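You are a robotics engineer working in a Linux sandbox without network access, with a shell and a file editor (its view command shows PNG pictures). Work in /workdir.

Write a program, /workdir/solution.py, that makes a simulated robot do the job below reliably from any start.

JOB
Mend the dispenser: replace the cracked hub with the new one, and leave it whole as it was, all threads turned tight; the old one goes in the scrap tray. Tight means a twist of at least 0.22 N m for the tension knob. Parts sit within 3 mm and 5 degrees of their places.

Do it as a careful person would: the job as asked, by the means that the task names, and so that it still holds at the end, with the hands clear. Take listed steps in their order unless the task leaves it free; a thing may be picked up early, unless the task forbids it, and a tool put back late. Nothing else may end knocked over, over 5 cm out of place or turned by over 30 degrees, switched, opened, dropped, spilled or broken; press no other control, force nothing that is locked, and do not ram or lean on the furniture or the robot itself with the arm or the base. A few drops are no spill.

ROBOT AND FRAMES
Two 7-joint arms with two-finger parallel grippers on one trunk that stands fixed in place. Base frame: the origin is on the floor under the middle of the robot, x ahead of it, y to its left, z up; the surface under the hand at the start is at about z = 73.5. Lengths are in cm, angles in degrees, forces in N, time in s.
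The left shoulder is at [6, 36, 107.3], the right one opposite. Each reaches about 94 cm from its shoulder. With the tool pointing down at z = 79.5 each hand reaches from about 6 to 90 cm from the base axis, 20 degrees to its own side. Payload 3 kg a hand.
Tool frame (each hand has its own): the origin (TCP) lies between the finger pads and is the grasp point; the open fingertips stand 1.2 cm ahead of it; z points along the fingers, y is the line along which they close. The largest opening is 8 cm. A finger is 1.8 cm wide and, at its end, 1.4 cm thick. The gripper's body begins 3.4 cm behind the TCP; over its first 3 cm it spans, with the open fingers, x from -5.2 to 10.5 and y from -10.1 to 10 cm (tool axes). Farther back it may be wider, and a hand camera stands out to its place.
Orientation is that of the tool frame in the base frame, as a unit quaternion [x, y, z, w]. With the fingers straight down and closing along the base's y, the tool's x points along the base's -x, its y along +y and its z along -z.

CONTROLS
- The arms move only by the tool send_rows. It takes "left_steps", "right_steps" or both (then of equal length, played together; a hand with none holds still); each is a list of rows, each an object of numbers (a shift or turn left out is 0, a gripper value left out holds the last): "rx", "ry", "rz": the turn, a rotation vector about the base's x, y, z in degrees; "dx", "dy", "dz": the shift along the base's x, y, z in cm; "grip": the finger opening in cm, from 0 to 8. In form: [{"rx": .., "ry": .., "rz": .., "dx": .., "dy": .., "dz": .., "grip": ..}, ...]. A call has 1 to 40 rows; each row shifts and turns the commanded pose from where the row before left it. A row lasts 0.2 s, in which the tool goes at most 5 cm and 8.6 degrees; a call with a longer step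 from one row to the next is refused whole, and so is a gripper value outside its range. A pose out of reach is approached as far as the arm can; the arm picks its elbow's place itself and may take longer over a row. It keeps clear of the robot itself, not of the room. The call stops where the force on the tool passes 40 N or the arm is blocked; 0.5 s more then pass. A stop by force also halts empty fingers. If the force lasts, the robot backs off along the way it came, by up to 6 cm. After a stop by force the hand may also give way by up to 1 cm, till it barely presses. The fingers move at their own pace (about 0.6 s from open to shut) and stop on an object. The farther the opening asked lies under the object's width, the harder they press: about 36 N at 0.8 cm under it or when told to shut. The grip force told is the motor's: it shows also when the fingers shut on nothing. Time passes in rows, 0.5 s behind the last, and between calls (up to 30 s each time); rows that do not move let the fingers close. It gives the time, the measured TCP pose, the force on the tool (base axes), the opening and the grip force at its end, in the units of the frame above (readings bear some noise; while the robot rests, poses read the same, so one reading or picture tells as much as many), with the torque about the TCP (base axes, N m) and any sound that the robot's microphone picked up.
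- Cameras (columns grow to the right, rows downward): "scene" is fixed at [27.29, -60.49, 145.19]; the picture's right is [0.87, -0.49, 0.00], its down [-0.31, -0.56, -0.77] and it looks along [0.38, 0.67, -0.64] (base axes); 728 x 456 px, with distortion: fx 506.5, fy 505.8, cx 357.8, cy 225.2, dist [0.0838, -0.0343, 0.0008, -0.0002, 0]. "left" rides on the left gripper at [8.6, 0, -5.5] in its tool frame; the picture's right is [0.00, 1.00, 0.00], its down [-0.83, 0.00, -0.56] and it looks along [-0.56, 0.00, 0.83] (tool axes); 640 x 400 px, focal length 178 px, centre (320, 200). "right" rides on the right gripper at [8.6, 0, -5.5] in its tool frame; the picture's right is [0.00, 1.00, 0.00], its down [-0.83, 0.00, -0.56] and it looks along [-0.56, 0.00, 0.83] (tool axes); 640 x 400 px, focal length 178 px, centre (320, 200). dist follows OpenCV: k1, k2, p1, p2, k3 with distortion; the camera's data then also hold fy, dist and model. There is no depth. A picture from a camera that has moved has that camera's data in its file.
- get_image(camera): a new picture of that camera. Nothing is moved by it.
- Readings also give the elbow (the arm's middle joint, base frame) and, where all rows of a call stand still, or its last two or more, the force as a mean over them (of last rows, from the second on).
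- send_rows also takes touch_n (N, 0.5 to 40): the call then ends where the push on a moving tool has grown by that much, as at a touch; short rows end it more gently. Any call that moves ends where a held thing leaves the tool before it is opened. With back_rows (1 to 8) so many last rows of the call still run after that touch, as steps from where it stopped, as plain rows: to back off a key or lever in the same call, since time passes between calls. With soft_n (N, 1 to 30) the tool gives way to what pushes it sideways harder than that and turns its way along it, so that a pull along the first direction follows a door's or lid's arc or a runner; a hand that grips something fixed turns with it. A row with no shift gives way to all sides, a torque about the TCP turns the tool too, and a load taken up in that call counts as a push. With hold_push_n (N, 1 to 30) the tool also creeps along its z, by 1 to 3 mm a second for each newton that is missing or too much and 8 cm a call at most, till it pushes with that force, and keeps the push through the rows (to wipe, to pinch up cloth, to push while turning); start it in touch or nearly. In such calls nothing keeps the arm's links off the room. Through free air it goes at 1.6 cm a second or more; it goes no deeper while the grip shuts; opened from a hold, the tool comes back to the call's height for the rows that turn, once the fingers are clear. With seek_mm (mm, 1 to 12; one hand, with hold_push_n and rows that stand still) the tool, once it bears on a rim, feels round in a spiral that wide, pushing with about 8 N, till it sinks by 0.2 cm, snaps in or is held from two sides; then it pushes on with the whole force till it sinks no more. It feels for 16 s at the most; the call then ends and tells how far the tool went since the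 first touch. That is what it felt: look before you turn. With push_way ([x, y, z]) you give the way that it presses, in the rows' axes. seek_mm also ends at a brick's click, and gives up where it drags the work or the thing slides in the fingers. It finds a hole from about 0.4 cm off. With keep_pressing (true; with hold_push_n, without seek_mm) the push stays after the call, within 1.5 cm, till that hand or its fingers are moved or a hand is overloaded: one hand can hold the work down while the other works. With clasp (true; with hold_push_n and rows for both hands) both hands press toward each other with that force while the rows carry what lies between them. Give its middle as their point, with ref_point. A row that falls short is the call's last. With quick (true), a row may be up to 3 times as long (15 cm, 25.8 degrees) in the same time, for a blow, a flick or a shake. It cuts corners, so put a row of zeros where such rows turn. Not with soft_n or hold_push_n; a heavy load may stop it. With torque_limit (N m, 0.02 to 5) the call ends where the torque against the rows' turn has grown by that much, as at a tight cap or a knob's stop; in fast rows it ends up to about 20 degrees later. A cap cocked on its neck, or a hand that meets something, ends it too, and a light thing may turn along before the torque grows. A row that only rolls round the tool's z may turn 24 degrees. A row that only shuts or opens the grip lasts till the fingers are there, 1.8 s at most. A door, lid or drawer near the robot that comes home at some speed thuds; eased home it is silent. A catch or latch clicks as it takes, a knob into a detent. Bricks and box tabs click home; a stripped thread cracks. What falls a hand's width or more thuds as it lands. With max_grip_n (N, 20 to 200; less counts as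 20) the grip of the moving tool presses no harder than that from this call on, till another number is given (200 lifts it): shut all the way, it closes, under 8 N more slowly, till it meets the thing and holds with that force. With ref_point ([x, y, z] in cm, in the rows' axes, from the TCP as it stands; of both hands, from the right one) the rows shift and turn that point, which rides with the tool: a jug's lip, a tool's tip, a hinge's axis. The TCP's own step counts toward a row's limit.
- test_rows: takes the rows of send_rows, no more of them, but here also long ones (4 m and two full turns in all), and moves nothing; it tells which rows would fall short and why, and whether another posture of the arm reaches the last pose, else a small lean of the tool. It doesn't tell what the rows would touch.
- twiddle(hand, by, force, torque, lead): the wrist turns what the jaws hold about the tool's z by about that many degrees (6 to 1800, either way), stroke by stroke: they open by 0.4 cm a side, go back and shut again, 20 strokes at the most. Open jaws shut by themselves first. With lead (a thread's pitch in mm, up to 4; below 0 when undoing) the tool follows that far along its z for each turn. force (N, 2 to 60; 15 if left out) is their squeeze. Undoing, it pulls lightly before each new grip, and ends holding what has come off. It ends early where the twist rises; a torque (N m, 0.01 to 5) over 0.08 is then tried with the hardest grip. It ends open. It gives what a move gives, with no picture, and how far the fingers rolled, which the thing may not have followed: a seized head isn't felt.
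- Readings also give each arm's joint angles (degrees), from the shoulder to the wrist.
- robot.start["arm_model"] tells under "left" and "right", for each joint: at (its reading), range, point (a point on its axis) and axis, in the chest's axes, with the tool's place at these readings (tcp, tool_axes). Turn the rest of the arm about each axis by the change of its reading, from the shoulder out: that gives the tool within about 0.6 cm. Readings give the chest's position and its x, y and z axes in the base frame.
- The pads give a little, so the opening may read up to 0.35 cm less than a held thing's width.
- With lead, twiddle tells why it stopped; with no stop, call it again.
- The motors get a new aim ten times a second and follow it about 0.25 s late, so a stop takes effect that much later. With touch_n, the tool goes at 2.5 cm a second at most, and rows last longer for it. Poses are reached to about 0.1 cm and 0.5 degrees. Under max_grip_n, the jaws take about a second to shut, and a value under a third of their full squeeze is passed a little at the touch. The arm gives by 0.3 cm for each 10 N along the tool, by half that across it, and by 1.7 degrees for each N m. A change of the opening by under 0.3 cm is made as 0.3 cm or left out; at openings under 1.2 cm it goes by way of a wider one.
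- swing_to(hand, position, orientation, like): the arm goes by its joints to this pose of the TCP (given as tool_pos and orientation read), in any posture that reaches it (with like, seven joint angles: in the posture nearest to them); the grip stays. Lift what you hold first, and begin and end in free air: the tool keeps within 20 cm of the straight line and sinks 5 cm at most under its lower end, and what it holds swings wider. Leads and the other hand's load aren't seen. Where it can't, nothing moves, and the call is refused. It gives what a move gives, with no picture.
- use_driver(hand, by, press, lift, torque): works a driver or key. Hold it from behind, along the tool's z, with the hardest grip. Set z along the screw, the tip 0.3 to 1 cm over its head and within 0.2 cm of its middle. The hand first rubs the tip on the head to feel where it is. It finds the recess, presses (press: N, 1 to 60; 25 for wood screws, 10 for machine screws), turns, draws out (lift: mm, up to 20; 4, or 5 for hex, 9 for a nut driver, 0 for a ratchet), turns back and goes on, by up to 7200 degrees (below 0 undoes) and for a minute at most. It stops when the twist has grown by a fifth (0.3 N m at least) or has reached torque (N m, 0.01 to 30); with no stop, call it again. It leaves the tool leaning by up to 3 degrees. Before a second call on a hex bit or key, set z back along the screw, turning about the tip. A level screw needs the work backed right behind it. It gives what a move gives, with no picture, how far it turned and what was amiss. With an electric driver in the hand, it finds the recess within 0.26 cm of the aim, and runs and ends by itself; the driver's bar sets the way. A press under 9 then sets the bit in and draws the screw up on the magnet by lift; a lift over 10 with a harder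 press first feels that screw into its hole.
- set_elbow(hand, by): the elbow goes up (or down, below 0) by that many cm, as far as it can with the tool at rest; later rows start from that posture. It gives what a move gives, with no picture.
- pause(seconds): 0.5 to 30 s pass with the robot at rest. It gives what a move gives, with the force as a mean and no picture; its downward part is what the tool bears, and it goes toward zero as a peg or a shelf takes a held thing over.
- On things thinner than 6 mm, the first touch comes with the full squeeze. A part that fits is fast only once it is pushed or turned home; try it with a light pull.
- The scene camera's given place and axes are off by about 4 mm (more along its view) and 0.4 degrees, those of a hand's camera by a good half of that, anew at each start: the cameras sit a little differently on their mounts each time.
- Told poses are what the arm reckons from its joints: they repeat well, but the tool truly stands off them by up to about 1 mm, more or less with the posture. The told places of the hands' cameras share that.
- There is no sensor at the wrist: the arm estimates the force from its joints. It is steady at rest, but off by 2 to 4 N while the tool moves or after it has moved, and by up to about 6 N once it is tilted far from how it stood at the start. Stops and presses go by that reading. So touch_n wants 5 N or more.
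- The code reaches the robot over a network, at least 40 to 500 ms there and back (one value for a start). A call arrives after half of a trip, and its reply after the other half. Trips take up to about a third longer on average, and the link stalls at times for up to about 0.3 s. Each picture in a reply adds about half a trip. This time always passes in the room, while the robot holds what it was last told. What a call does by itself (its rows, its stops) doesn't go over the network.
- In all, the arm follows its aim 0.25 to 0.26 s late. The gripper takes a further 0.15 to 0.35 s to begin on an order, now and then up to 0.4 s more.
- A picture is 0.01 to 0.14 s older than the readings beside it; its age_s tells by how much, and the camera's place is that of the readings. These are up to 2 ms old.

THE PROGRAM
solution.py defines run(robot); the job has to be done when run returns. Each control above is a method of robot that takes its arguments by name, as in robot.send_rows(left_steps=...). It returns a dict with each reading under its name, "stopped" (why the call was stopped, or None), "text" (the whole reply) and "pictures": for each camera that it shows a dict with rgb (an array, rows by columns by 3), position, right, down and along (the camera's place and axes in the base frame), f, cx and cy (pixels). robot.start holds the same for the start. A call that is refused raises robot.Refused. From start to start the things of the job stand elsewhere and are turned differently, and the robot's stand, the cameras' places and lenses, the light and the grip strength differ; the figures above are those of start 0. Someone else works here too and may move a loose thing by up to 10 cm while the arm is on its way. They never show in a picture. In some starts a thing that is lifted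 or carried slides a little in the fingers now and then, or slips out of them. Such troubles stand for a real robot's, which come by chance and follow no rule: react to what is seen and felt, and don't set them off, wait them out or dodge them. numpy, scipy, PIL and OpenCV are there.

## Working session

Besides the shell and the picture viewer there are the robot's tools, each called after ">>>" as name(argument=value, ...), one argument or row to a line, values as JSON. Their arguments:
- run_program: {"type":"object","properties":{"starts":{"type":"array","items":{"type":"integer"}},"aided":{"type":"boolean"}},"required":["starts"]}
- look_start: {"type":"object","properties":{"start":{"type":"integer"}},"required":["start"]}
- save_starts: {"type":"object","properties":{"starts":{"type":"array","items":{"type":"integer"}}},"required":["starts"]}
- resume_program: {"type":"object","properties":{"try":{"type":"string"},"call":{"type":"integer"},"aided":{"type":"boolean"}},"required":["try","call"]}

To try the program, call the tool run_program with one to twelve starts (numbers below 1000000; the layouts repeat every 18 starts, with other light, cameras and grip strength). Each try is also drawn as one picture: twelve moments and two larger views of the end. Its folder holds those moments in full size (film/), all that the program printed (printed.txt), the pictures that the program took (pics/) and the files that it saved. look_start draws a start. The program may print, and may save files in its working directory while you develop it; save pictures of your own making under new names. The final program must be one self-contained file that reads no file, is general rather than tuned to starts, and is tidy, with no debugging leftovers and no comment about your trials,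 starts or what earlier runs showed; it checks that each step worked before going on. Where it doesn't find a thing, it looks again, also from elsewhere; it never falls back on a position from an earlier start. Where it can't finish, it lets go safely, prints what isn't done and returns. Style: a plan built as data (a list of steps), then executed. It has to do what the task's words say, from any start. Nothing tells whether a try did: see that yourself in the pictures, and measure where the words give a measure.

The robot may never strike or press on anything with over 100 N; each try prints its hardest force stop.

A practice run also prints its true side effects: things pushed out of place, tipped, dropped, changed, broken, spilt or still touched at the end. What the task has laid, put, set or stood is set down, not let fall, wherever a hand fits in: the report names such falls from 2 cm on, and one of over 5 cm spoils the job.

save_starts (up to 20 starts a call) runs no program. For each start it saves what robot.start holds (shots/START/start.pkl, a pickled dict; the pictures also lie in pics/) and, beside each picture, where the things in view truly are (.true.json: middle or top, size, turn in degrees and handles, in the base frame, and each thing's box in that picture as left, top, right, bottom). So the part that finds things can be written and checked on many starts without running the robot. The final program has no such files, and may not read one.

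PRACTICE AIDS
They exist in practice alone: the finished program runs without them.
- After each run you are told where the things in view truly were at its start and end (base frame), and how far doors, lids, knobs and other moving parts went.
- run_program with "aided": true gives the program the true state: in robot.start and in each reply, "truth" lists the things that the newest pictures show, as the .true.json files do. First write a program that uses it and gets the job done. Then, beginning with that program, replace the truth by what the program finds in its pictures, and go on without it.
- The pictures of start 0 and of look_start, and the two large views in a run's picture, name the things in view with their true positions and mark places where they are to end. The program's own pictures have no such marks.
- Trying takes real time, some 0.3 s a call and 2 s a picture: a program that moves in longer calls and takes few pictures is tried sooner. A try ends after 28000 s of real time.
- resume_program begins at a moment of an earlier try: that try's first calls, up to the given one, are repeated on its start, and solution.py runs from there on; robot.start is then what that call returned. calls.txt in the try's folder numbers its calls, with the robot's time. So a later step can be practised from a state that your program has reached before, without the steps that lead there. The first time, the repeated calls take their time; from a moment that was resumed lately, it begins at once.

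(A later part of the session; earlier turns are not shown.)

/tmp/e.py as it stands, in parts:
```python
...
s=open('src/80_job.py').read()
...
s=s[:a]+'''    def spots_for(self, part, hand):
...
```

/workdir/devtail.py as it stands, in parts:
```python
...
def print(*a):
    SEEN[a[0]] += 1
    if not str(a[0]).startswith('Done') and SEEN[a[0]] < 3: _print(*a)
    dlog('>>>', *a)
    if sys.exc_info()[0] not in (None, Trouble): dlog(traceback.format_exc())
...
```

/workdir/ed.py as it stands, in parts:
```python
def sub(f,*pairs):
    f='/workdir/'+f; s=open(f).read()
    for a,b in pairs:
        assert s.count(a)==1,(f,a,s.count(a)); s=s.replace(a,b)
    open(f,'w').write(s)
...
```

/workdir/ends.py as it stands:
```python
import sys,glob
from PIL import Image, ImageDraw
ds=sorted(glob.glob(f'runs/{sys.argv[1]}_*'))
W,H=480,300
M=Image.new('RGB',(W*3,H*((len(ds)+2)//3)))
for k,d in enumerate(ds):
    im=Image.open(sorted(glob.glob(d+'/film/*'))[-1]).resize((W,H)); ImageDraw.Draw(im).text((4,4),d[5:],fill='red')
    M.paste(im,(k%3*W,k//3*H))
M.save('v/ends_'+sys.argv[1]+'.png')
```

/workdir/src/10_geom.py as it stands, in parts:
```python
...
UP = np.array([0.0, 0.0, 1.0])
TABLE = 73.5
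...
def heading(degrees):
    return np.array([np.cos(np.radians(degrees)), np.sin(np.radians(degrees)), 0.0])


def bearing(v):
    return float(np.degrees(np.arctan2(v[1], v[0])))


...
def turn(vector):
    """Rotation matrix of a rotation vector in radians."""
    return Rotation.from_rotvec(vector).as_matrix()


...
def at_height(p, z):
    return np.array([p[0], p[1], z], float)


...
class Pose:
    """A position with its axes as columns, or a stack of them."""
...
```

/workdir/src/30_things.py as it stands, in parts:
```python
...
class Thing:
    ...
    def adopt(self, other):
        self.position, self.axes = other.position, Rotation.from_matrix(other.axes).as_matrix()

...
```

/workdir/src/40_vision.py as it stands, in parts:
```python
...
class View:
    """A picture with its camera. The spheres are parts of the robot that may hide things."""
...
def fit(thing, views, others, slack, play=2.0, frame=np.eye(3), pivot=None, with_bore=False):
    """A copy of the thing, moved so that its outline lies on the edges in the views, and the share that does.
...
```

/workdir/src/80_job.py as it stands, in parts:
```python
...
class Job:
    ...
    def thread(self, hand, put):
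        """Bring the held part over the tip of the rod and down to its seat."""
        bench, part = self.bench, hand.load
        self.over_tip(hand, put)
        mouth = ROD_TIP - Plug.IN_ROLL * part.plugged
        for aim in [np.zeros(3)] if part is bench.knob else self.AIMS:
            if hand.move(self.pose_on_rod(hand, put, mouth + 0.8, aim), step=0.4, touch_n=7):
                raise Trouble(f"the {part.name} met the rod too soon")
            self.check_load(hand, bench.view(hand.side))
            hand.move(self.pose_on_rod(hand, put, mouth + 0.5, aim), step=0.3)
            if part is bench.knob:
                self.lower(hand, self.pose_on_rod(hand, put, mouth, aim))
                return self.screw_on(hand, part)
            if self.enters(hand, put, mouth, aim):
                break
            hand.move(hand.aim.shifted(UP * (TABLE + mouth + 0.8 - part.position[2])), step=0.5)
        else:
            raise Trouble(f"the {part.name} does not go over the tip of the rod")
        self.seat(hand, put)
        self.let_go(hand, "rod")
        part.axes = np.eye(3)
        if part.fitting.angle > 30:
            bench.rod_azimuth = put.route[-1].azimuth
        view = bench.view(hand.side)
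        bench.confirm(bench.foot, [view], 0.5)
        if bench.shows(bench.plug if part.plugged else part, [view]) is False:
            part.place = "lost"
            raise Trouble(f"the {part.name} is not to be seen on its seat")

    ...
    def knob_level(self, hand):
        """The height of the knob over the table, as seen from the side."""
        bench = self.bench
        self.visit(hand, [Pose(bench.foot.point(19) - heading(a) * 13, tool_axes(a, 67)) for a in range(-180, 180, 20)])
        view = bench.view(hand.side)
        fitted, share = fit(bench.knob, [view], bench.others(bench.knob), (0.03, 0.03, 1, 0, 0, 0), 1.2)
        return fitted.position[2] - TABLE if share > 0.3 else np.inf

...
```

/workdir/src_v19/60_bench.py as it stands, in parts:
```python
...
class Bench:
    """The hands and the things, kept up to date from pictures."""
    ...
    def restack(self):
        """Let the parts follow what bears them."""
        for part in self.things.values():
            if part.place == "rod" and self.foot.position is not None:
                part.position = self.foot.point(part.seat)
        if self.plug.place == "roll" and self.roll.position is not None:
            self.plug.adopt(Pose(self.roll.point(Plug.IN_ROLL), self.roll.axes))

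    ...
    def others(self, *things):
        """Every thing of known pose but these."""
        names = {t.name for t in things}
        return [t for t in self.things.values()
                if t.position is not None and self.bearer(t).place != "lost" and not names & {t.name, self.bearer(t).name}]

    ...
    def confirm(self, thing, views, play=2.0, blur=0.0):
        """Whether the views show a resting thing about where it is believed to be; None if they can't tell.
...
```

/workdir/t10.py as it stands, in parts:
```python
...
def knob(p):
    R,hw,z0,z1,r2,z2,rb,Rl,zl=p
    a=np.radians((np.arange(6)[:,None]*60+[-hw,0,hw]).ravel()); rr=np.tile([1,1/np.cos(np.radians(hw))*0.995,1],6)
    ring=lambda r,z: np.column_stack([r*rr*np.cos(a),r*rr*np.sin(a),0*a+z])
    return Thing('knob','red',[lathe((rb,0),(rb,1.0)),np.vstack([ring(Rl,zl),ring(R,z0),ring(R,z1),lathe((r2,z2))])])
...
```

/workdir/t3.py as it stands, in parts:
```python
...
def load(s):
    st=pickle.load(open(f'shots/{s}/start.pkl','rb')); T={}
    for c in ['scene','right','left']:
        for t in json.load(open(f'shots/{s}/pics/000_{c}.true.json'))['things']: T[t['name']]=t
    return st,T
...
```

```bash
cd /workdir && sed -n 455,560p src/80_job.py | cut -c1-200; cat src/90_run.py; cat devtail.py | head -120
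```

```text
            hand = pick.hand
            self.take(part, pick)
        self.lift(hand)
        bench.measure_load(hand, bench.view(hand.side))
        for place in dict.fromkeys([place, "table"]):
            put = self.plan_put(hand, part, place, hand.q, hand.aim, hand.grasp, hand.width)
            if put:
                self.thread(hand, put) if place == "rod" else self.set_down(hand, put, place)
                self.detours[name] += [part.position] * (place != goal)
                return place == goal
        raise Trouble(f"no way was found to put the {part.name} down")

    def empty_hands(self):
        return all(self.move_on(hand.load.name, "table") for hand in self.bench.hands if hand.load is not None)

    def stand_back(self):
        for hand in sorted(self.bench.hands, key=lambda h: h.pose.position[2]):
            if hand.load is None:
                self.park(hand)


# ---------------------------------------------------------------- the plan

Step = namedtuple("Step", "text skill arguments", defaults=[()])

PLAN = [
    Step("find the things on the table", Job.survey),
    Step("check the cameras", Job.calibrate),
    Step("undo the knob and put it aside", Job.move_on, ("knob", "table")),
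    Step("lift off the grip", Job.move_on, ("grip", "table")),
    Step("lift off the roll with its plug", Job.move_on, ("roll", "table")),
    Step("put the cracked hub in the scrap tray", Job.move_on, ("cracked hub", "tray")),
    Step("fit the new hub", Job.move_on, ("new hub", "rod")),
    Step("fit the roll", Job.move_on, ("roll", "rod")),
    Step("fit the plug", Job.move_on, ("plug", "rod")),
    Step("fit the grip", Job.move_on, ("grip", "rod")),
    Step("screw the knob on tight", Job.move_on, ("knob", "rod")),
]
ENDING = [
    Step("lift the empty hands clear", Job.recover),
    Step("put down what is still held", Job.empty_hands),
    Step("take the hands away", Job.stand_back),
]
TRIES = 30


def carry_out(job, step):
    """Try a step until it is done; a skill returns False where it needs another go."""
    troubled = False
    for _ in range(TRIES):
        try:
            if troubled:
                job.recover()
            troubled = False
            if step.skill(job, *step.arguments) is not False:
                print(f"Done: {step.text}.")
                return True
        except (Trouble, ValueError, ArithmeticError, LookupError) as trouble:
            print(f"While trying to {step.text}: {trouble}.")
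            troubled = True
    return False


def run(robot):
    job = Job(robot)
    left = list(PLAN)
    while left and carry_out(job, left[0]):
        left.pop(0)
    left += [step for step in ENDING if not carry_out(job, step)]
    if left:
        print("Not done: " + "; ".join(step.text for step in left) + ".")


# ======== DEV ONLY
import pickle, sys, time, traceback
class Rec:
    def __init__(s, robot):
        s._r = robot; s.start = robot.start; s.Refused = robot.Refused; s.log = [('start', {}, robot.start)]; s.truth = {}; s.n = 0; s.spent = {}
    def __getattr__(s, name):
        def f(**kw):
            t0 = time.time(); r = getattr(s._r, name)(**kw); s.n += 1; s.spent[name] = s.spent.get(name, 0) + time.time() - t0
            keep = dict(r)
            if name == 'get_image':
                p = dict(r['pictures'][kw['camera']]); p['rgb'] = cv2.imencode('.png', p['rgb'])[1]; keep['pictures'] = {kw['camera']: p}
                s.truth = {t['name']: t for t in r.get('truth', [])}
            s.log.append((name, kw, keep))
            if name != 'get_image':
                h = s.h = kw.get('hand') or ('left' if 'left_steps' in kw else 'right' if 'right_steps' in kw else s.h)
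                ex = ' / '.join(l for l in r['text'].split('\n') if not l.startswith(('left_', 'right_', 'chest', 'time_s', 'left j', 'right j')))
                o = {k: v for k, v in kw.items() if not k.endswith('steps') and k not in ('hand', 'position', 'orientation', 'like', 'force')}
                ex = ex.replace('the force on the tool changed by as much as was asked; the commanded pose now lies on', 'TOUCH')
                dlog(f"#{s.n} t{r['time_s']:.0f} {name} {h[0]} {len(kw.get(h + '_steps', []))} {o} -> {r[h + '_tool_pos']} F{r[h + '_wrist_force']} Mz{r[h+'_moment'][2]} w{r[h + '_gripper_width']} {ex[:260]}")
            return r
        return f
DLOG = []
def dlog(*a): DLOG.append(' '.join(str(x) for x in a))
_print = print; SEEN = defaultdict(int)
def print(*a):
    SEEN[a[0]] += 1
    if not str(a[0]).startswith('Done') and SEEN[a[0]] < 3: _print(*a)
    dlog('>>>', *a)
    if sys.exc_info()[0] not in (None, Trouble): dlog(traceback.format_exc())
TN = {'foot': 'dispenser foot', 'new hub': 'hub', 'roll': 'green film roll', 'plug': 'black roll plug', 'grip': 'dispenser grip', 'knob': 'tension knob', 'cracked hub': 'cracked hub', 'tray': 'scrap tray'}
def versus(rec, t):
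    x = rec.truth.get(TN.get(t.name))
    m = t.point(9.8) if t.name == 'foot' else t.middle
    return f"{t.name} {m.round(2)} tilt {t.tilt:.1f}" + (f" err {(m - x['centre']).round(2)} ttilt {x.get('tilt')}" if x and 'centre' in x else '')
def wrap(cls, name, note):
    f = getattr(cls, name)
    def g(self, *a, **k):
        t = time.process_time(); r = f(self, *a, **k); n = note(self, r, *a, **k)
        if n: dlog(f'   {name} [{time.process_time() - t:.1f}s]', n)
        return r
    setattr(cls, name, g)
wrap(Bench, 'confirm', lambda b, r, t, v, *a, **k: f'#{b.robot.n} {r} m{np.round(match(t, v, b.others(t)), 2)} ' + versus(b.robot, t))
wrap(Bench, 'search', lambda b, r, t, v, *a, **k: f'#{b.robot.n} {r} {t.place} plug:{b.plug.place} ' + (versus(b.robot, t) if r else t.name))
wrap(Bench, 'shows', lambda b, r, t, v: f'#{b.robot.n} {t.name} {r} m{np.round(match(t, v, b.others(t)), 2)}')
wrap(Job, 'knob_level', lambda j, r, h: f'{r:.2f}')
wrap(Job, 'plug_rides_up', lambda j, r, h: f'{r}')
wrap(Bench, 'measure_load', lambda b, r, h, v: f'#{b.robot.n} {r} in hand {h.grasp.position.round(2)} axis {np.degrees([np.arctan2(h.grasp.axes[0,2],-h.grasp.axes[2,2]),h.grasp.axes[1,2]]).round(1)} ' + versus(b.robot, (b.plug if h.load.plugged else h.load)))
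wrap(Job, 'choose', lambda j, r, p, g: 'NONE' if r[0] is None else f'{p.name}->{r[1]} {r[0].hand.side} cost {r[0].cost:.2f} az {r[0].pose.azimuth:.0f} angle {r[0].grasp.angle:.0f}')
wrap(Job, 'plan_put', lambda j, r, h, p, g, *a: h.load is not None and f'{p.name}->{g} ' + (f'cost {r.cost:.2f} az {r.route[-1].azimuth:.0f} spot {r.spot.middle.round(1)} tilt {r.spot.tilt:.0f}' if r else 'none'))
wrap(Job, 'inspect', lambda j, r, p: 'done')
wrap(Job, 'lower', lambda j, r, *a: f'{r:.2f}')
_fm = fit_mount
def fit_mount(g, v, *a):
    m = _fm(g, v, *a); dlog('MOUNT', v[0].camera, np.r_[m[:3], np.degrees(m[3:])].round(3).tolist()); return m
_run = run
def run(robot):
    rec = Rec(robot); t = time.time()
    try: _run(rec)
    except Exception: print(traceback.format_exc())
    finally:
        dlog({k: round(v) for k, v in rec.spent.items()}, 'real', round(time.time() - t), 'cpu', round(time.process_time()))
        open('dev.txt', 'w').write('\n'.join(DLOG)); pickle.dump(rec.log, open('log.pkl', 'wb'))
```

```bash
cd /workdir && cat tplan.py | head -60; sed -n 1,63p src/60_bench.py | cut -c1-170; cat build.sh; cat ed.py
```

```text
# offline planning test with true places, no robot
from dev import *
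class Fake:
    def __init__(s,st): s.start=st
def setup(s):
    st,T=load(s); job=Job(Fake(st)); b=job.bench; job.park=lambda h:None
    job.survey()
    for name,part, ignored in (("rod",b.scrap, b.stack()[1:]), ("new hub",b.things["new hub"], [])):
        pl = Planner(b, job.main, part, ignored)
        for pick in (pl.picks(True) or pl.picks(False))[:1]: job.keep_free(name, pick.pose)
    return job,b
def sim(job,name,goal,out):
    b=job.bench; part=b.things[name]
    for k in range(7):
        if b.bearer(part).place==goal: return True
        pick,place=job.choose(part,goal)
        if pick is None:
            pick=min(filter(None,(Planner(b,h,part).drag() for h in b.hands)),key=lambda p:p.cost,default=None) if part.place=='table' else None
            if pick is None: out.append('NOWAY'); return False
            part.position=part.position+pick.onward.position-pick.pose.position; b.restack(); out.append(f'{"DRAG" if pick.grasp.width else "PUSH"} {pick.hand.side[0]} {pick.cost:.1f}'); continue
        pl=Planner(b,pick.hand,part)
        put=job.plan_put(pick.hand,part,place,pick.q_onward,pick.onward,pick.pose.inner(part.pose),pick.grasp.width)
        out.append(f'{name[:3]}>{place[:3]} {pick.hand.side[0]} {pick.cost:.1f}+{put.cost:.1f}'+(f' t{put.spot.tilt:.0f}' if place!='rod' and put.spot.tilt>1 else ''))
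        tilt=min(part.rests,key=lambda r:abs(r-put.spot.tilt))
        part.adopt(part.resting(put.spot.middle,tilt,bearing(put.spot.axis)) if place!='rod' else put.spot); part.place=place; b.restack(); job.lanes.pop(name,None); job.detours[name]+=[part.position]*(place!=goal)
        if place=='table': job.keep_free(name,put.route[-1])
    out.append('FAIL endless'); return False
if __name__=='__main__':
  for s in eval(sys.argv[1]):
    t0=time.time(); job,b=setup(s); out=[f'{s} {job.main.side[0]}']
    for step in PLAN[2:]: sim(job,*step.arguments,out)
    print(' | '.join(out),'%.0fs'%(time.time()-t0),flush=True)
# ---------------------------------------------------------------- what is known of the table

class Bench:
    """The hands and the things, kept up to date from pictures."""

    def __init__(self, robot):
        self.robot = robot
        self.hands = [Hand(robot, side) for side in ("left", "right")]
        self.things = make_things()
        self.mounts = {camera: np.zeros(6) for camera in ("scene", "left", "right")}
        self.rod_azimuth = None
        self.leaflet, self.foot, self.tray, self.scrap, self.roll, self.plug, self.knob = (
            self.things[name] for name in ("leaflet", "foot", "tray", "cracked hub", "roll", "plug", "knob"))

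    def partner(self, hand):
        return next(other for other in self.hands if other is not hand)

    def view(self, camera, picture=None):
        picture = picture or self.robot.get_image(camera=camera)["pictures"][camera]
        spheres, fingers = [], np.zeros((0, 4))
        for hand in self.hands:
            if hand.side == camera:
                hand.take_pose_from(picture)
                hand.check_hold()
                fingers = hand.pose.place(finger_spheres(hand.width))
            else:
                spheres.append(hand.spheres())
        self.restack()
        return View(picture, camera, np.vstack(spheres), self.mounts[camera], fingers)

    def all_views(self):
        return [self.view(camera) for camera in self.mounts]

    def seated(self, part):
        """A copy of a part at its place on the rod."""
        return part.at(self.foot.point(part.seat), np.eye(3)).on("rod")

    def restack(self):
        """Let the parts follow what bears them."""
        for part in self.things.values():
            if part.place == "rod" and self.foot.position is not None:
                part.position = self.foot.point(part.seat)
        if self.plug.place == "roll" and self.roll.position is not None:
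            self.plug.adopt(Pose(self.roll.point(Plug.IN_ROLL), self.roll.axes))

    def bearer(self, thing):
        """The roll for the plug that sits in it, else the thing itself."""
        return self.roll if thing.place == "roll" else thing

    def others(self, *things):
        """Every thing of known pose but these."""
        names = {t.name for t in things}
        return [t for t in self.things.values()
                if t.position is not None and self.bearer(t).place != "lost" and not names & {t.name, self.bearer(t).name}]

    def stack(self):
        return [self.foot] + [t for t in self.things.values() if self.bearer(t).place == "rod"]

    def shows(self, thing, views):
        """Whether the views show a thing right at its pose; None if they can't tell."""
        score, weight = match(thing, views, self.others(thing))
        return score > 0.35 if weight > 0.15 else None

#!/bin/bash
cd /workdir; cat src/[0-9]*.py > solution.py; [ "$1" = dev ] && cat devtail.py >> solution.py; python3 -c "import ast;ast.parse(open('/workdir/solution.py').read())"; wc -l solution.py
def sub(f,*pairs):
    f='/workdir/'+f; s=open(f).read()
    for a,b in pairs:
        assert s.count(a)==1,(f,a,s.count(a)); s=s.replace(a,b)
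    open(f,'w').write(s)
def cut(f,a,b,new):
    f='/workdir/'+f; s=open(f).read(); i=s.index(a); j=s.index(b,i) if b else len(s)
    open(f,'w').write(s[:i]+new+s[j:])
```

```bash
cd /workdir && cat dev.py | head -30; cat > t40.py <<'E'
from dev import *
import glob
class Fake:
    def __init__(s,st): s.start=st
st,T=load(0)
def trial(run,fs):
    p=json.load(open(fs)); p['rgb']=cv2.imread(fs[:-4]+'png')[...,::-1]
    cam=fs.split('_')[-1][:-5]
    view=View(p,cam,np.zeros((0,4)))
    # the tool's place gives where the program believed the foot to be
    eye=np.array(p['position']); along=np.array(p['along']); down=np.array(p['down'])
    z=0.83*along-0.56*down; x=-0.56*along-0.83*down
    tcp=eye-8.6*x+5.5*z; a=bearing(z); bel=at_height(tcp+heading(a)*13,TABLE)
    out=[]
    for off in [(0,0),(0.7,0),(-0.7,0),(0,0.7),(0,-0.7),(1.3,0),(-1.3,0),(0,1.3)]:
        res=[]
        for new in (0,1):
            b=Bench(Fake(st))
            b.foot.adopt(Pose(bel+turn(UP*np.radians(a))@np.r_[off,0],np.eye(3))); b.foot.place='table'
            b.things['new hub'].place='rod'; b.things['new hub'].axes=np.eye(3); b.scrap.place='lost'
            b.restack()
            c=b.confirm(b.foot,[view]) if new else ''
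            f,share=fit(b.knob,[view],b.others(b.knob),(0.03,0.03,1,0,0,0),1.2)
            res.append(f.position[2]-TABLE-b.knob.seat if share>0.3 else 9)
            if new and off==(0,0): shift=(b.foot.position-bel)[:2].round(2),c
        out.append(res)
    out=np.array(out); print(run[5:],fs[-13:-5],shift,'old',out[:,0].round(1),'new',out[:,1].round(2),flush=True)
for run in sorted(glob.glob('runs/033_*')):
    fs=sorted(glob.glob(run+'/pics/*.json'))
    trial(run,fs[-1])
    if '3017' in run: trial(run,run+'/pics/284_left.json')
E
python3 t40.py 2>&1 | cut -c1-230
```

```text
import pickle,json,time,glob,sys
exec(''.join(open(f).read() for f in sorted(glob.glob('/workdir/src/[1-9]*.py'))))
from t3 import load
def views_of(st):
    S=[]
    for h in('left','right'):
        a=Arm(st['arm_model'][h],np.array(st['chest position']),st['chest axes']); q=st[h+'_joint angles']
        S+= [a.body(q)[0],a.pose(q)[0].place(hand_spheres(8))]
    return [View(p,c,np.vstack(S)) for c,p in st['pictures'].items()]
def draw(view,things,others=()):
    im=np.ascontiguousarray(view.rgb[...,::-1].astype(np.uint8))
    for t in things:
        if t is None: continue
        P,uv,n,_=view.outline(t,200 if t.radius>6 else 60)
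        for u in uv[view.inside(uv)]: im[int(round(u[1])),int(round(u[0]))]=(255,0,255)
    return im
033_start3011 261_left (array([ 0.19, -0.25]), True) old [-0.1 -0.5  0.3  9.   9.  -0.8  0.5  9. ] new [-0.28 -0.28 -0.28 -0.28 -0.28 -0.28 -0.28 -0.28]
033_start3012 342_left (array([ 0.07, -0.44]), True) old [ 0.5  0.2  0.9  9.   9.  -0.1  1.2  9. ] new [0.32 0.31 0.32 0.32 0.32 0.32 0.32 0.32]
033_start3013 239_left (array([-0.03, -0.6 ]), True) old [ 0.2 -0.1  0.6  9.   9.  -0.3  0.8  9. ] new [-0.05 -0.05 -0.05 -0.05 -0.05 -0.05 -0.05 -0.05]
033_start3014 258_left (array([-0.24, -0.46]), True) old [ 0.2 -0.1  0.5  9.   9.  -0.3  0.8  9. ] new [-0.03 -0.04 -0.04 -0.04 -0.04 -0.04 -0.04 -0.04]
033_start3015 258_left (array([-0.23, -0.47]), True) old [ 0.4  0.   0.7  9.   9.  -0.3  1.   9. ] new [0.11 0.11 0.11 0.11 0.11 0.11 0.11 0.12]
033_start3016 259_left (array([-0.07, -0.35]), True) old [ 0.1 -0.2  0.5  9.   9.  -0.5  0.7  9. ] new [-0.06 -0.06 -0.06 -0.06 -0.06 -0.06 -0.06 -0.06]
033_start3017 327_left (array([ 0.18, -0.28]), True) old [ 0.4  0.1  0.7  9.   9.  -0.1  1.   9. ] new [0.26 0.26 0.26 0.26 0.27 0.26 0.26 0.26]
033_start3017 284_left (array([ 0.84, -0.01]), True) old [9.  9.  9.  0.2 9.  9.  9.  0.2] new [0.25 0.25 0.25 0.25 0.24 0.25 0.25 0.25]
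033_start3018 254_left (array([ 0.23, -0.03]), True) old [ 0.1 -0.2  0.5  9.   9.  -0.5  0.8  9. ] new [0.15 0.16 0.15 0.16 0.05 0.16 0.14 0.16]
033_start3019 06_right (array([-0.11, -0.06]), True) old [-0.  -0.3  0.4  9.   9.  -0.6  0.7  9. ] new [0. 0. 0. 0. 0. 0. 0. 0.]
033_start3020 376_left (array([ 0.23, -0.  ]), True) old [ 0.1 -0.3  0.5  9.   9.  -0.5  0.7  9. ] new [0.06 0.06 0.06 0.06 0.06 0.06 0.06 0.06]
033_start3021 293_left (array([ 0.19, -0.11]), True) old [ 0.3 -0.   0.7  0.3  9.  -0.3  1.   9. ] new [0.27 0.27 0.27 0.27 0.27 0.27 0.27 0.27]
033_start3022 276_left (array([ 0.56, -0.19]), True) old [ 9.  -0.3  0.3 -0.   9.  -0.6  0.6  9. ] new [-0.09 -0.09 -0.09 -0.09 -0.09 -0.09 -0.09 -0.09]
```

```bash
cd /workdir && cat > t41.py <<'E'
from dev import *
import glob,re,os
class Fake:
    def __init__(s,st): s.start=st
st,T=load(0)
for run in sorted(glob.glob('runs/02[3-6]_*')+glob.glob('runs/03[0-2]_*')):
    if not os.path.exists(run+'/dev.txt'): continue
    txt=open(run+'/dev.txt').read(); lv=re.findall(r'knob_level \[.*?\] (\S+)',txt)
    if not lv: continue
    fs=sorted(glob.glob(run+'/pics/*.json'))[-1]; cam=fs.split('_')[-1][:-5]
    m=re.findall(r'MOUNT '+cam+r' (\[.*\])',txt)
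    if not m: continue
    m=np.array(eval(m[-1])); m[3:]=np.radians(m[3:])
    p=json.load(open(fs)); p['rgb']=cv2.imread(fs[:-4]+'png')[...,::-1]
    view=View(p,cam,np.zeros((0,4)),m)
    eye=np.array(p['position']); along=np.array(p['along']); down=np.array(p['down'])
    z=0.83*along-0.56*down; x=-0.56*along-0.83*down
    tcp=eye-8.6*x+5.5*z; a=bearing(z); bel=at_height(tcp+heading(a)*13,TABLE)
    res=[]
    for off in [(0,0),(1,0),(0,-1)]:
        b=Bench(Fake(st))
        b.foot.adopt(Pose(bel+turn(UP*np.radians(a))@np.r_[off,0],np.eye(3))); b.foot.place='table'
        b.things['new hub'].place='rod'; b.things['new hub'].axes=np.eye(3); b.scrap.place='lost'; b.restack()
        c=b.confirm(b.foot,[view])
        f,share=fit(b.knob,[view],b.others(b.knob),(0.03,0.03,1,0,0,0),1.2)
        res.append(f.position[2]-TABLE-b.knob.seat if share>0.3 else 9)
        if off==(0,0): sh=np.linalg.norm(b.foot.position-bel)
    print(run[5:],'old %.2f'%(float(lv[-1])-b.knob.seat),'shift %.2f'%sh,'new',np.round(res,2),flush=True)
E
python3 t41.py 2>&1 | cut -c1-120 | tail -50
```

```text
023_start42 old -0.03 shift 0.23 new [-0.08 -0.09 -0.13]
023_start47 old -0.12 shift 0.06 new [-0.11 -0.11 -0.11]
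023_start48 old -0.09 shift 0.20 new [-0.07 -0.07 -0.08]
023_start50 old -0.05 shift 0.07 new [-0.07 -0.07 -0.07]
024_start46 old -0.05 shift 0.17 new [-0.08 -0.08 -0.08]
024_start49 old -0.01 shift 0.05 new [-0.02 -0.02 -0.02]
024_start52 old -0.08 shift 0.14 new [-0.09 -0.09 -0.1 ]
024_start53 old -0.07 shift 0.12 new [-0.05 -0.05 -0.05]
024_start54 old -0.04 shift 0.06 new [-0.02 -0.02 -0.03]
024_start56 old -0.01 shift 0.06 new [-0.05 -0.05 -0.05]
025_start46 old -0.14 shift 0.13 new [-0.11 -0.11 -0.11]
025_start49 old -0.08 shift 0.09 new [-0.09 -0.09 -0.09]
025_start51 old -0.01 shift 0.12 new [-0.07 -0.07 -0.07]
025_start55 old -0.10 shift 0.06 new [-0.09 -0.09 -0.09]
026_start57 old -0.07 shift 0.13 new [-0.1 -0.1 -0.1]
026_start58 old -0.07 shift 0.10 new [-0.07 -0.07 -0.07]
026_start59 old 0.02 shift 0.13 new [-0.03 -0.03 -0.03]
026_start60 old -0.08 shift 0.43 new [-0.08 -0.08 -0.08]
026_start61 old 0.05 shift 0.32 new [-0.08 -0.08 -0.1 ]
026_start62 old -0.04 shift 0.04 new [-0.07 -0.07 -0.07]
026_start63 old -0.11 shift 0.08 new [-0.09 -0.09 -0.09]
026_start64 old -0.06 shift 0.20 new [-0.25 -0.25 -0.27]
026_start65 old -0.11 shift 0.14 new [-0.09 -0.09 -0.09]
026_start66 old -0.02 shift 0.30 new [-0.2  -0.2  -0.21]
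026_start67 old -0.02 shift 0.14 new [-0.05 -0.05 -0.05]
026_start68 old -0.02 shift 0.12 new [-0.07 -0.07 -0.08]
031_start2002 old -0.07 shift 0.18 new [-0.09 -0.09 -0.09]
031_start2003 old 0.02 shift 0.20 new [-0.03 -0.03 -0.03]
031_start2005 old -0.02 shift 0.13 new [-0.08 -0.08 -0.08]
032_start2005 old -0.08 shift 0.10 new [-0.09 -0.09 -0.09]
032_start2008 old -0.06 shift 0.07 new [-0.08 -0.08 -0.08]
032_start2010 old -0.02 shift 0.13 new [-0.08 -0.08 -0.08]
032_start2011 old -0.04 shift 0.05 new [-0.07 -0.07 -0.07]
```

```bash
cd /workdir && python3 - <<'E'
from ed import sub
sub('src/80_job.py',
('''"""The height of the knob over the table, as seen from the side."""''','''"""The height of the knob over the table, as seen from the side. The free foot may have crept while it was turned."""'''),
('''        view = bench.view(hand.side)
        fitted, share = fit(bench.knob,''','''        view = bench.view(hand.side)
        bench.confirm(bench.foot, [view])
        fitted, share = fit(bench.knob,'''))
E
./build.sh && diff solution.py sol_033.py; cp solution.py sol_034.py
```

```text
2029 solution.py
1931c1931
<         """The height of the knob over the table, as seen from the side. The free foot may have crept while it was turned."""
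---
>         """The height of the knob over the table, as seen from the side."""
1935d1934
<         bench.confirm(bench.foot, [view])
```

>>> run_program(
  starts=[4013,4014,4015,4016,4017,4018,4019,4020,4021,4022,4023,4024],
)

```text
start 4013: the program ran to its end; ended at 693 s after 220 calls; force stops 0; side effects: none; picture: runs/034_start4013/film.png
truly, at the start (base frame, cm): dispenser foot middle [58.5, 6.0, 83.3], turned -84.0 degrees; hub middle [71.4, 2.4, 75.0], turned 49.0 degrees; green film roll middle [58.5, 6.0, 80.0], turned -84.0 degrees; black roll plug middle [58.5, 6.0, 83.3], turned -84.0 degrees; dispenser grip middle [58.5, 6.0, 88.5], turned -84.0 degrees; tension knob middle [58.5, 6.0, 93.6], turned -84.0 degrees; cracked hub middle [58.5, 6.0, 76.7], turned -84.0 degrees; scrap top [65.3, -16.6, 73.9], turned 21.0 degrees; scrap tray middle [65.3, -16.6, 75.2], turned 21.0 degrees
truly, at the end (base frame, cm): dispenser foot middle [58.5, 6.0, 83.3], turned -84.0 degrees; hub middle [58.5, 6.0, 76.7], turned 35.0 degrees; green film roll middle [58.4, 5.9, 80.0], turned -137.0 degrees; black roll plug middle [58.5, 5.9, 83.3], turned -102.0 degrees; dispenser grip middle [58.5, 6.0, 88.5], turned -2.0 degrees; tension knob middle [58.5, 6.0, 93.6], turned -30.0 degrees; cracked hub middle [65.3, -16.7, 75.4], turned -118.0 degrees; scrap top [65.3, -16.6, 73.9], turned 21.0 degrees
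Done: find the things on the table.
Done: check the cameras.
Done: undo the knob and put it aside.
Done: lift off the grip.
Done: lift off the roll with its plug.
Done: put the cracked hub in the scrap tray.
Done: fit the new hub.
Done: fit the roll.
Done: fit the plug.
Done: fit the grip.
Done: screw the knob on tight.
Done: lift the empty hands clear.
Done: put down what is still held.
Done: take the hands away.

start 4014: the program ran to its end; ended at 675 s after 220 calls; force stops 0; side effects: none; picture: runs/034_start4014/film.png
truly, at the start (base frame, cm): dispenser foot middle [68.9, 11.0, 83.3], turned -103.0 degrees; hub middle [59.4, -11.6, 75.0], turned 144.0 degrees; green film roll middle [68.9, 11.0, 80.0], turned -103.0 degrees; black roll plug middle [68.9, 11.0, 83.3], turned -103.0 degrees; dispenser grip middle [68.9, 11.0, 88.5], turned -103.0 degrees; tension knob middle [68.9, 11.0, 93.6], turned -103.0 degrees; cracked hub middle [68.9, 11.0, 76.7], turned -103.0 degrees; scrap top [61.0, -26.0, 73.9], turned -90.0 degrees; scrap tray middle [61.0, -26.0, 75.2], turned -90.0 degrees
truly, at the end (base frame, cm): dispenser foot middle [68.9, 11.0, 83.3], turned -103.0 degrees; hub middle [68.9, 10.9, 76.7], turned 172.0 degrees; green film roll middle [69.0, 10.8, 80.0], turned -97.0 degrees; black roll plug middle [68.9, 10.9, 83.3], turned -57.0 degrees; dispenser grip middle [68.8, 11.0, 88.5], turned -6.0 degrees; tension knob middle [68.9, 11.0, 93.6], turned -42.0 degrees; cracked hub middle [60.7, -26.9, 75.4], turned -162.0 degrees; scrap top [61.0, -26.0, 73.9], turned -90.0 degrees
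Done: find the things on the table.
Done: check the cameras.
Done: undo the knob and put it aside.
Done: lift off the grip.
Done: lift off the roll with its plug.
Done: put the cracked hub in the scrap tray.
Done: fit the new hub.
Done: fit the roll.
Done: fit the plug.
Done: fit the grip.
Done: screw the knob on tight.
Done: lift the empty hands clear.
Done: put down what is still held.
Done: take the hands away.

start 4015: the program ran to its end; ended at 718 s after 238 calls; force stops 0; side effects: none; picture: runs/034_start4015/film.png
truly, at the start (base frame, cm): dispenser foot middle [67.1, 19.6, 83.3], turned -117.0 degrees; hub middle [74.8, 3.6, 75.0], turned -174.0 degrees; green film roll middle [67.1, 19.6, 80.0], turned -117.0 degrees; black roll plug middle [67.1, 19.6, 83.3], turned -117.0 degrees; dispenser grip middle [67.1, 19.6, 88.5], turned -117.0 degrees; tension knob middle [67.1, 19.6, 93.6], turned -117.0 degrees; cracked hub middle [67.1, 19.6, 76.7], turned -117.0 degrees; scrap top [74.8, -11.3, 73.9], turned 5.0 degrees; scrap tray middle [74.8, -11.3, 75.2], turned 5.0 degrees
truly, at the end (base frame, cm): dispenser foot middle [67.0, 19.7, 83.3], turned -119.0 degrees; hub middle [67.1, 19.6, 76.7], turned -174.0 degrees; green film roll middle [67.1, 19.6, 80.0], turned -114.0 degrees; black roll plug middle [67.0, 19.6, 83.3], turned -72.0 degrees; dispenser grip middle [67.0, 19.7, 88.5], turned -13.0 degrees; tension knob middle [67.0, 19.7, 93.6], turned -64.0 degrees; cracked hub middle [75.0, -12.0, 75.4], turned -145.0 degrees; scrap top [74.8, -11.3, 73.9], turned 5.0 degrees
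Done: find the things on the table.
Done: check the cameras.
Done: undo the knob and put it aside.
Done: lift off the grip.
Done: lift off the roll with its plug.
Done: put the cracked hub in the scrap tray.
Done: fit the new hub.
Done: fit the roll.
Done: fit the plug.
Done: fit the grip.
Done: screw the knob on tight.
Done: lift the empty hands clear.
Done: put down what is still held.
Done: take the hands away.

start 4016: the program ran to its end; ended at 724 s after 240 calls; force stops 0; side effects: none; picture: runs/034_start4016/film.png
truly, at the start (base frame, cm): dispenser foot middle [63.7, 6.6, 83.3], turned -17.0 degrees; hub middle [78.3, -8.4, 75.0], turned 43.0 degrees; green film roll middle [63.7, 6.6, 80.0], turned -17.0 degrees; black roll plug middle [63.7, 6.6, 83.3], turned -17.0 degrees; dispenser grip middle [63.7, 6.6, 88.5], turned -17.0 degrees; tension knob middle [63.7, 6.6, 93.6], turned -17.0 degrees; cracked hub middle [63.7, 6.6, 76.7], turned -17.0 degrees; scrap top [61.0, -21.0, 73.9], turned -90.0 degrees; scrap tray middle [61.0, -21.0, 75.2], turned -90.0 degrees; leaflet middle [88.7, 22.7, 86.8], turned -96.0 degrees
truly, at the end (base frame, cm): dispenser foot middle [63.6, 6.6, 83.3], turned -15.0 degrees; hub middle [63.6, 6.6, 76.7], turned 14.0 degrees; green film roll middle [63.6, 6.6, 80.0], turned -38.0 degrees; black roll plug middle [63.6, 6.5, 83.3], turned 4.0 degrees; dispenser grip middle [63.6, 6.5, 88.5], turned 93.0 degrees; tension knob middle [63.6, 6.6, 93.6], turned -137.0 degrees; cracked hub middle [61.7, -21.7, 75.4], turned -15.0 degrees; scrap top [61.0, -21.0, 73.9], turned -90.0 degrees
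Done: find the things on the table.
Done: check the cameras.
Done: undo the knob and put it aside.
Done: lift off the grip.
Done: lift off the roll with its plug.
Done: put the cracked hub in the scrap tray.
Done: fit the new hub.
Done: fit the roll.
Done: fit the plug.
Done: fit the grip.
Done: screw the knob on tight.
Done: lift the empty hands clear.
Done: put down what is still held.
Done: take the hands away.

start 4017: the program ran to its end; ended at 919 s after 322 calls; force stops 0; side effects: none; picture: runs/034_start4017/film.png
truly, at the start (base frame, cm): dispenser foot middle [73.9, 25.3, 83.3], turned -88.0 degrees; hub middle [61.1, 11.5, 75.0], turned 118.0 degrees; green film roll middle [73.9, 25.3, 80.0], turned -88.0 degrees; black roll plug middle [73.9, 25.3, 83.3], turned -88.0 degrees; dispenser grip middle [73.9, 25.3, 88.5], turned -88.0 degrees; tension knob middle [73.9, 25.3, 93.6], turned -88.0 degrees; cracked hub middle [73.9, 25.3, 76.7], turned -88.0 degrees; scrap top [71.0, -16.0, 73.9], turned -90.0 degrees
truly, at the end (base frame, cm): dispenser foot middle [74.4, 25.4, 83.3], turned -89.0 degrees; hub middle [74.3, 25.4, 76.7], turned 117.0 degrees; green film roll middle [74.4, 25.4, 80.0], turned -61.0 degrees; black roll plug middle [74.4, 25.4, 83.3], turned -42.0 degrees; dispenser grip middle [74.3, 25.3, 88.5], turned 8.0 degrees; tension knob middle [74.4, 25.4, 93.6], turned -26.0 degrees; cracked hub middle [71.2, -16.2, 75.4], turned -128.0 degrees; scrap top [71.0, -16.0, 73.9], turned -90.0 degrees
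Done: find the things on the table.
Done: check the cameras.
Done: undo the knob and put it aside.
Done: lift off the grip.
While trying to lift off the roll with its plug: the roll did not stay where it was put.
While trying to lift off the roll with its plug: the roll has slid in the jaws.
Done: lift off the roll with its plug.
Done: put the cracked hub in the scrap tray.
Done: fit the new hub.
Done: fit the roll.
Done: fit the plug.
Done: fit the grip.
Done: screw the knob on tight.
Done: lift the empty hands clear.
Done: put down what is still held.
Done: take the hands away.

start 4018: the program ran to its end; ended at 668 s after 219 calls; force stops 0; side effects: none; picture: runs/034_start4018/film.png
truly, at the start (base frame, cm): dispenser foot middle [55.7, 17.2, 83.3], turned -76.0 degrees; hub middle [72.7, 7.3, 75.0], turned -127.0 degrees; green film roll middle [55.7, 17.2, 80.0], turned -76.0 degrees; black roll plug middle [55.7, 17.2, 83.3], turned -76.0 degrees; dispenser grip middle [55.7, 17.2, 88.5], turned -76.0 degrees; tension knob middle [55.7, 17.2, 93.6], turned -76.0 degrees; cracked hub middle [55.7, 17.2, 76.7], turned -76.0 degrees; scrap top [58.8, -5.5, 73.9], turned 167.0 degrees; scrap tray middle [58.8, -5.5, 75.2], turned 167.0 degrees
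truly, at the end (base frame, cm): dispenser foot middle [55.6, 17.2, 83.3], turned -74.0 degrees; hub middle [55.6, 17.1, 76.7], turned -170.0 degrees; green film roll middle [55.7, 17.1, 80.0], turned -85.0 degrees; black roll plug middle [55.6, 17.1, 83.3], turned -42.0 degrees; dispenser grip middle [55.6, 17.2, 88.5], turned 15.0 degrees; tension knob middle [55.6, 17.2, 93.6], turned -22.0 degrees; cracked hub middle [59.1, -5.4, 75.4], turned -104.0 degrees; scrap top [58.8, -5.5, 73.9], turned 167.0 degrees
Done: find the things on the table.
Done: check the cameras.
Done: undo the knob and put it aside.
Done: lift off the grip.
Done: lift off the roll with its plug.
Done: put the cracked hub in the scrap tray.
Done: fit the new hub.
Done: fit the roll.
Done: fit the plug.
Done: fit the grip.
Done: screw the knob on tight.
Done: lift the empty hands clear.
Done: put down what is still held.
Done: take the hands away.

start 4019: the program ran to its end; ended at 724 s after 246 calls; force stops 0; side effects: none; picture: runs/034_start4019/film.png
truly, at the start (base frame, cm): dispenser foot middle [80.2, 32.2, 83.3], turned -134.0 degrees; hub middle [79.5, 13.2, 75.0], turned 175.0 degrees; green film roll middle [80.2, 32.2, 80.0], turned -134.0 degrees; black roll plug middle [80.2, 32.2, 83.3], turned -134.0 degrees; dispenser grip middle [80.2, 32.2, 88.5], turned -134.0 degrees; tension knob middle [80.2, 32.2, 93.6], turned -134.0 degrees; cracked hub middle [80.2, 32.2, 76.7], turned -134.0 degrees; scrap top [85.7, -7.2, 73.9], turned 62.0 degrees; scrap tray middle [85.7, -7.2, 75.2], turned 62.0 degrees
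truly, at the end (base frame, cm): dispenser foot middle [80.1, 32.2, 83.3], turned -133.0 degrees; hub middle [80.1, 32.2, 76.7], turned -170.0 degrees; green film roll middle [80.1, 32.2, 80.0], turned -95.0 degrees; black roll plug middle [80.1, 32.1, 83.3], turned -55.0 degrees; dispenser grip middle [80.1, 32.2, 88.5], turned -25.0 degrees; tension knob middle [80.1, 32.2, 93.6], turned -73.0 degrees; cracked hub middle [85.0, -7.5, 75.4], turned 165.0 degrees; scrap top [85.7, -7.2, 73.9], turned 62.0 degrees
Done: find the things on the table.
Done: check the cameras.
Done: undo the knob and put it aside.
Done: lift off the grip.
Done: lift off the roll with its plug.
While trying to put the cracked hub in the scrap tray: the cracked hub did not stay where it was put.
Done: put the cracked hub in the scrap tray.
Done: fit the new hub.
Done: fit the roll.
Done: fit the plug.
Done: fit the grip.
Done: screw the knob on tight.
Done: lift the empty hands clear.
Done: put down what is still held.
Done: take the hands away.

start 4020: the program ran to its end; ended at 724 s after 238 calls; force stops 0; side effects: none; picture: runs/034_start4020/film.png
truly, at the start (base frame, cm): dispenser foot middle [72.2, 19.6, 83.3], turned -145.0 degrees; hub middle [75.6, -0.5, 75.0], turned -158.0 degrees; green film roll middle [72.2, 19.6, 80.0], turned -145.0 degrees; black roll plug middle [72.2, 19.6, 83.3], turned -145.0 degrees; dispenser grip middle [72.2, 19.6, 88.5], turned -145.0 degrees; tension knob middle [72.2, 19.6, 93.6], turned -145.0 degrees; cracked hub middle [72.2, 19.6, 76.7], turned -145.0 degrees; scrap top [66.0, -16.0, 73.9], turned -90.0 degrees; scrap tray middle [66.0, -16.0, 75.2], turned -90.0 degrees
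truly, at the end (base frame, cm): dispenser foot middle [72.2, 19.6, 83.3], turned -143.0 degrees; hub middle [72.3, 19.6, 76.7], turned -111.0 degrees; green film roll middle [72.3, 19.5, 80.0], turned -138.0 degrees; black roll plug middle [72.2, 19.6, 83.3], turned -97.0 degrees; dispenser grip middle [72.2, 19.6, 88.5], turned -39.0 degrees; tension knob middle [72.2, 19.6, 93.6], turned -92.0 degrees; cracked hub middle [66.0, -15.8, 75.4], turned -143.0 degrees; scrap top [66.0, -16.0, 73.9], turned -90.0 degrees
Done: find the things on the table.
Done: check the cameras.
Done: undo the knob and put it aside.
Done: lift off the grip.
Done: lift off the roll with its plug.
Done: put the cracked hub in the scrap tray.
Done: fit the new hub.
Done: fit the roll.
Done: fit the plug.
Done: fit the grip.
Done: screw the knob on tight.
Done: lift the empty hands clear.
Done: put down what is still held.
Done: take the hands away.

start 4021: the program ran to its end; ended at 687 s after 220 calls; force stops 0; side effects: none; picture: runs/034_start4021/film.png
truly, at the start (base frame, cm): dispenser foot middle [64.2, 13.0, 83.3], turned -104.0 degrees; hub middle [79.3, 23.0, 75.0], turned 151.0 degrees; green film roll middle [64.2, 13.0, 80.0], turned -104.0 degrees; black roll plug middle [64.2, 13.0, 83.3], turned -104.0 degrees; dispenser grip middle [64.2, 13.0, 88.5], turned -104.0 degrees; tension knob middle [64.2, 13.0, 93.6], turned -104.0 degrees; cracked hub middle [64.2, 13.0, 76.7], turned -104.0 degrees; scrap top [66.0, -11.0, 73.9], turned -90.0 degrees; scrap tray middle [66.0, -11.0, 75.2], turned -90.0 degrees
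truly, at the end (base frame, cm): dispenser foot middle [64.4, 13.1, 83.3], turned -105.0 degrees; hub middle [64.4, 13.0, 76.7], turned 134.0 degrees; green film roll middle [64.4, 12.9, 80.0], turned -115.0 degrees; black roll plug middle [64.3, 13.0, 83.3], turned -75.0 degrees; dispenser grip middle [64.4, 13.0, 88.5], turned -10.0 degrees; tension knob middle [64.4, 13.1, 93.6], turned -53.0 degrees; cracked hub middle [66.5, -11.1, 75.4], turned -135.0 degrees; scrap top [66.0, -11.0, 73.9], turned -90.0 degrees
Done: find the things on the table.
Done: check the cameras.
Done: undo the knob and put it aside.
Done: lift off the grip.
Done: lift off the roll with its plug.
Done: put the cracked hub in the scrap tray.
Done: fit the new hub.
Done: fit the roll.
Done: fit the plug.
Done: fit the grip.
Done: screw the knob on tight.
Done: lift the empty hands clear.
Done: put down what is still held.
Done: take the hands away.

start 4022: the program ran to its end; ended at 722 s after 240 calls; force stops 0; side effects: none; picture: runs/034_start4022/film.png
truly, at the start (base frame, cm): dispenser foot middle [68.7, 19.6, 83.3], turned -71.0 degrees; hub middle [79.2, -0.1, 75.0], turned 38.0 degrees; green film roll middle [68.7, 19.6, 80.0], turned -71.0 degrees; black roll plug middle [68.7, 19.6, 83.3], turned -71.0 degrees; dispenser grip middle [68.7, 19.6, 88.5], turned -71.0 degrees; tension knob middle [68.7, 19.6, 93.6], turned -71.0 degrees; cracked hub middle [68.7, 19.6, 76.7], turned -71.0 degrees; scrap top [71.0, -16.0, 73.9], turned -90.0 degrees; scrap tray middle [71.0, -16.0, 75.2], turned -90.0 degrees
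truly, at the end (base frame, cm): dispenser foot middle [68.6, 19.5, 83.3], turned -74.0 degrees; hub middle [68.7, 19.5, 76.7], turned 49.0 degrees; green film roll middle [68.8, 19.5, 80.0], turned -126.0 degrees; black roll plug middle [68.7, 19.5, 83.3], turned -79.0 degrees; dispenser grip middle [68.6, 19.4, 88.5], turned 35.0 degrees; tension knob middle [68.6, 19.5, 93.6], turned 163.0 degrees; cracked hub middle [71.1, -16.1, 75.4], turned -94.0 degrees; scrap top [71.0, -16.0, 73.9], turned -90.0 degrees
Done: find the things on the table.
Done: check the cameras.
Done: undo the knob and put it aside.
Done: lift off the grip.
Done: lift off the roll with its plug.
Done: put the cracked hub in the scrap tray.
Done: fit the new hub.
Done: fit the roll.
Done: fit the plug.
Done: fit the grip.
Done: screw the knob on tight.
Done: lift the empty hands clear.
Done: put down what is still held.
Done: take the hands away.

start 4023: the program ran to its end; ended at 689 s after 238 calls; force stops 0; side effects: none; picture: runs/034_start4023/film.png
truly, at the start (base frame, cm): dispenser foot middle [69.6, 21.2, 83.3], turned -121.0 degrees; hub middle [78.0, 6.6, 75.0], turned -13.0 degrees; green film roll middle [69.6, 21.2, 80.0], turned -121.0 degrees; black roll plug middle [69.6, 21.2, 83.3], turned -121.0 degrees; dispenser grip middle [69.6, 21.2, 88.5], turned -121.0 degrees; tension knob middle [69.6, 21.2, 93.6], turned -121.0 degrees; cracked hub middle [69.6, 21.2, 76.7], turned -121.0 degrees; scrap top [66.0, -11.0, 73.9], turned -90.0 degrees; scrap tray middle [66.0, -11.0, 75.2], turned -90.0 degrees
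truly, at the end (base frame, cm): dispenser foot middle [69.5, 21.1, 83.3], turned -125.0 degrees; hub middle [69.5, 21.1, 76.7], turned 28.0 degrees; green film roll middle [69.6, 21.2, 80.0], turned -119.0 degrees; black roll plug middle [69.5, 21.1, 83.3], turned -79.0 degrees; dispenser grip middle [69.4, 21.2, 88.5], turned -77.0 degrees; tension knob middle [69.5, 21.1, 93.6], turned 116.0 degrees; cracked hub middle [66.1, -11.4, 75.4], turned -124.0 degrees; scrap top [66.0, -11.0, 73.9], turned -90.0 degrees
Done: find the things on the table.
Done: check the cameras.
Done: undo the knob and put it aside.
Done: lift off the grip.
Done: lift off the roll with its plug.
Done: put the cracked hub in the scrap tray.
Done: fit the new hub.
Done: fit the roll.
Done: fit the plug.
Done: fit the grip.
Done: screw the knob on tight.
Done: lift the empty hands clear.
Done: put down what is still held.
Done: take the hands away.

start 4024: the program ran to its end; ended at 776 s after 276 calls; force stops 0; side effects: none; picture: runs/034_start4024/film.png
truly, at the start (base frame, cm): dispenser foot middle [60.4, 8.1, 83.3], turned -114.0 degrees; hub middle [68.7, -7.6, 75.0], turned 84.0 degrees; green film roll middle [60.4, 8.1, 80.0], turned -114.0 degrees; black roll plug middle [60.4, 8.1, 83.3], turned -114.0 degrees; dispenser grip middle [60.4, 8.1, 88.5], turned -114.0 degrees; tension knob middle [60.3, 8.1, 93.6], turned -114.0 degrees; cracked hub middle [60.4, 8.1, 76.7], turned -114.0 degrees; scrap top [56.0, -26.0, 73.9], turned -90.0 degrees; scrap tray middle [56.0, -26.0, 75.2], turned -90.0 degrees
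truly, at the end (base frame, cm): dispenser foot middle [60.3, 8.1, 83.3], turned -117.0 degrees; hub middle [60.2, 8.1, 76.7], turned 126.0 degrees; green film roll middle [60.3, 8.0, 80.0], turned -110.0 degrees; black roll plug middle [60.3, 8.1, 83.3], turned -52.0 degrees; dispenser grip middle [60.2, 8.1, 88.5], turned 164.0 degrees; tension knob middle [60.3, 8.1, 93.6], turned -71.0 degrees; cracked hub middle [55.9, -26.1, 75.4], turned -140.0 degrees; scrap top [56.0, -26.0, 73.9], turned -90.0 degrees
Done: find the things on the table.
Done: check the cameras.
Done: undo the knob and put it aside.
While trying to lift off the grip: the grip has slipped out of the jaws.
Done: lift off the grip.
While trying to lift off the roll with its plug: the roll has slipped out of the jaws.
Done: lift off the roll with its plug.
Done: put the cracked hub in the scrap tray.
Done: fit the new hub.
Done: fit the roll.
Done: fit the plug.
Done: fit the grip.
Done: screw the knob on tight.
Done: lift the empty hands clear.
Done: put down what is still held.
Done: take the hands away.
```

```bash
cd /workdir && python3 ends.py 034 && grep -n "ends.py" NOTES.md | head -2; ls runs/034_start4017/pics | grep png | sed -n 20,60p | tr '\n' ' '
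```

```text
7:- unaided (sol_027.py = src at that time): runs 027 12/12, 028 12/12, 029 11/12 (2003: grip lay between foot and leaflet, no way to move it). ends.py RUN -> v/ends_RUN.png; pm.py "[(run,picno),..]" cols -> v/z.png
071_left.png 074_left.png 075_scene.png 080_left.png 084_left.png 085_scene.png 087_left.png 093_left.png 095_left.png 096_scene.png 101_left.png 104_scene.png 105_left.png 106_right.png 107_scene.png 108_left.png 109_right.png 111_left.png 112_scene.png 114_left.png 119_left.png 122_left.png 123_scene.png 125_left.png 127_left.png 128_scene.png 133_left.png 136_left.png 137_scene.png 139_left.png 144_left.png 147_left.png 148_scene.png 153_left.png 156_left.png 157_scene.png 159_left.png 164_left.png 166_left.png 167_scene.png 169_left.png 
```

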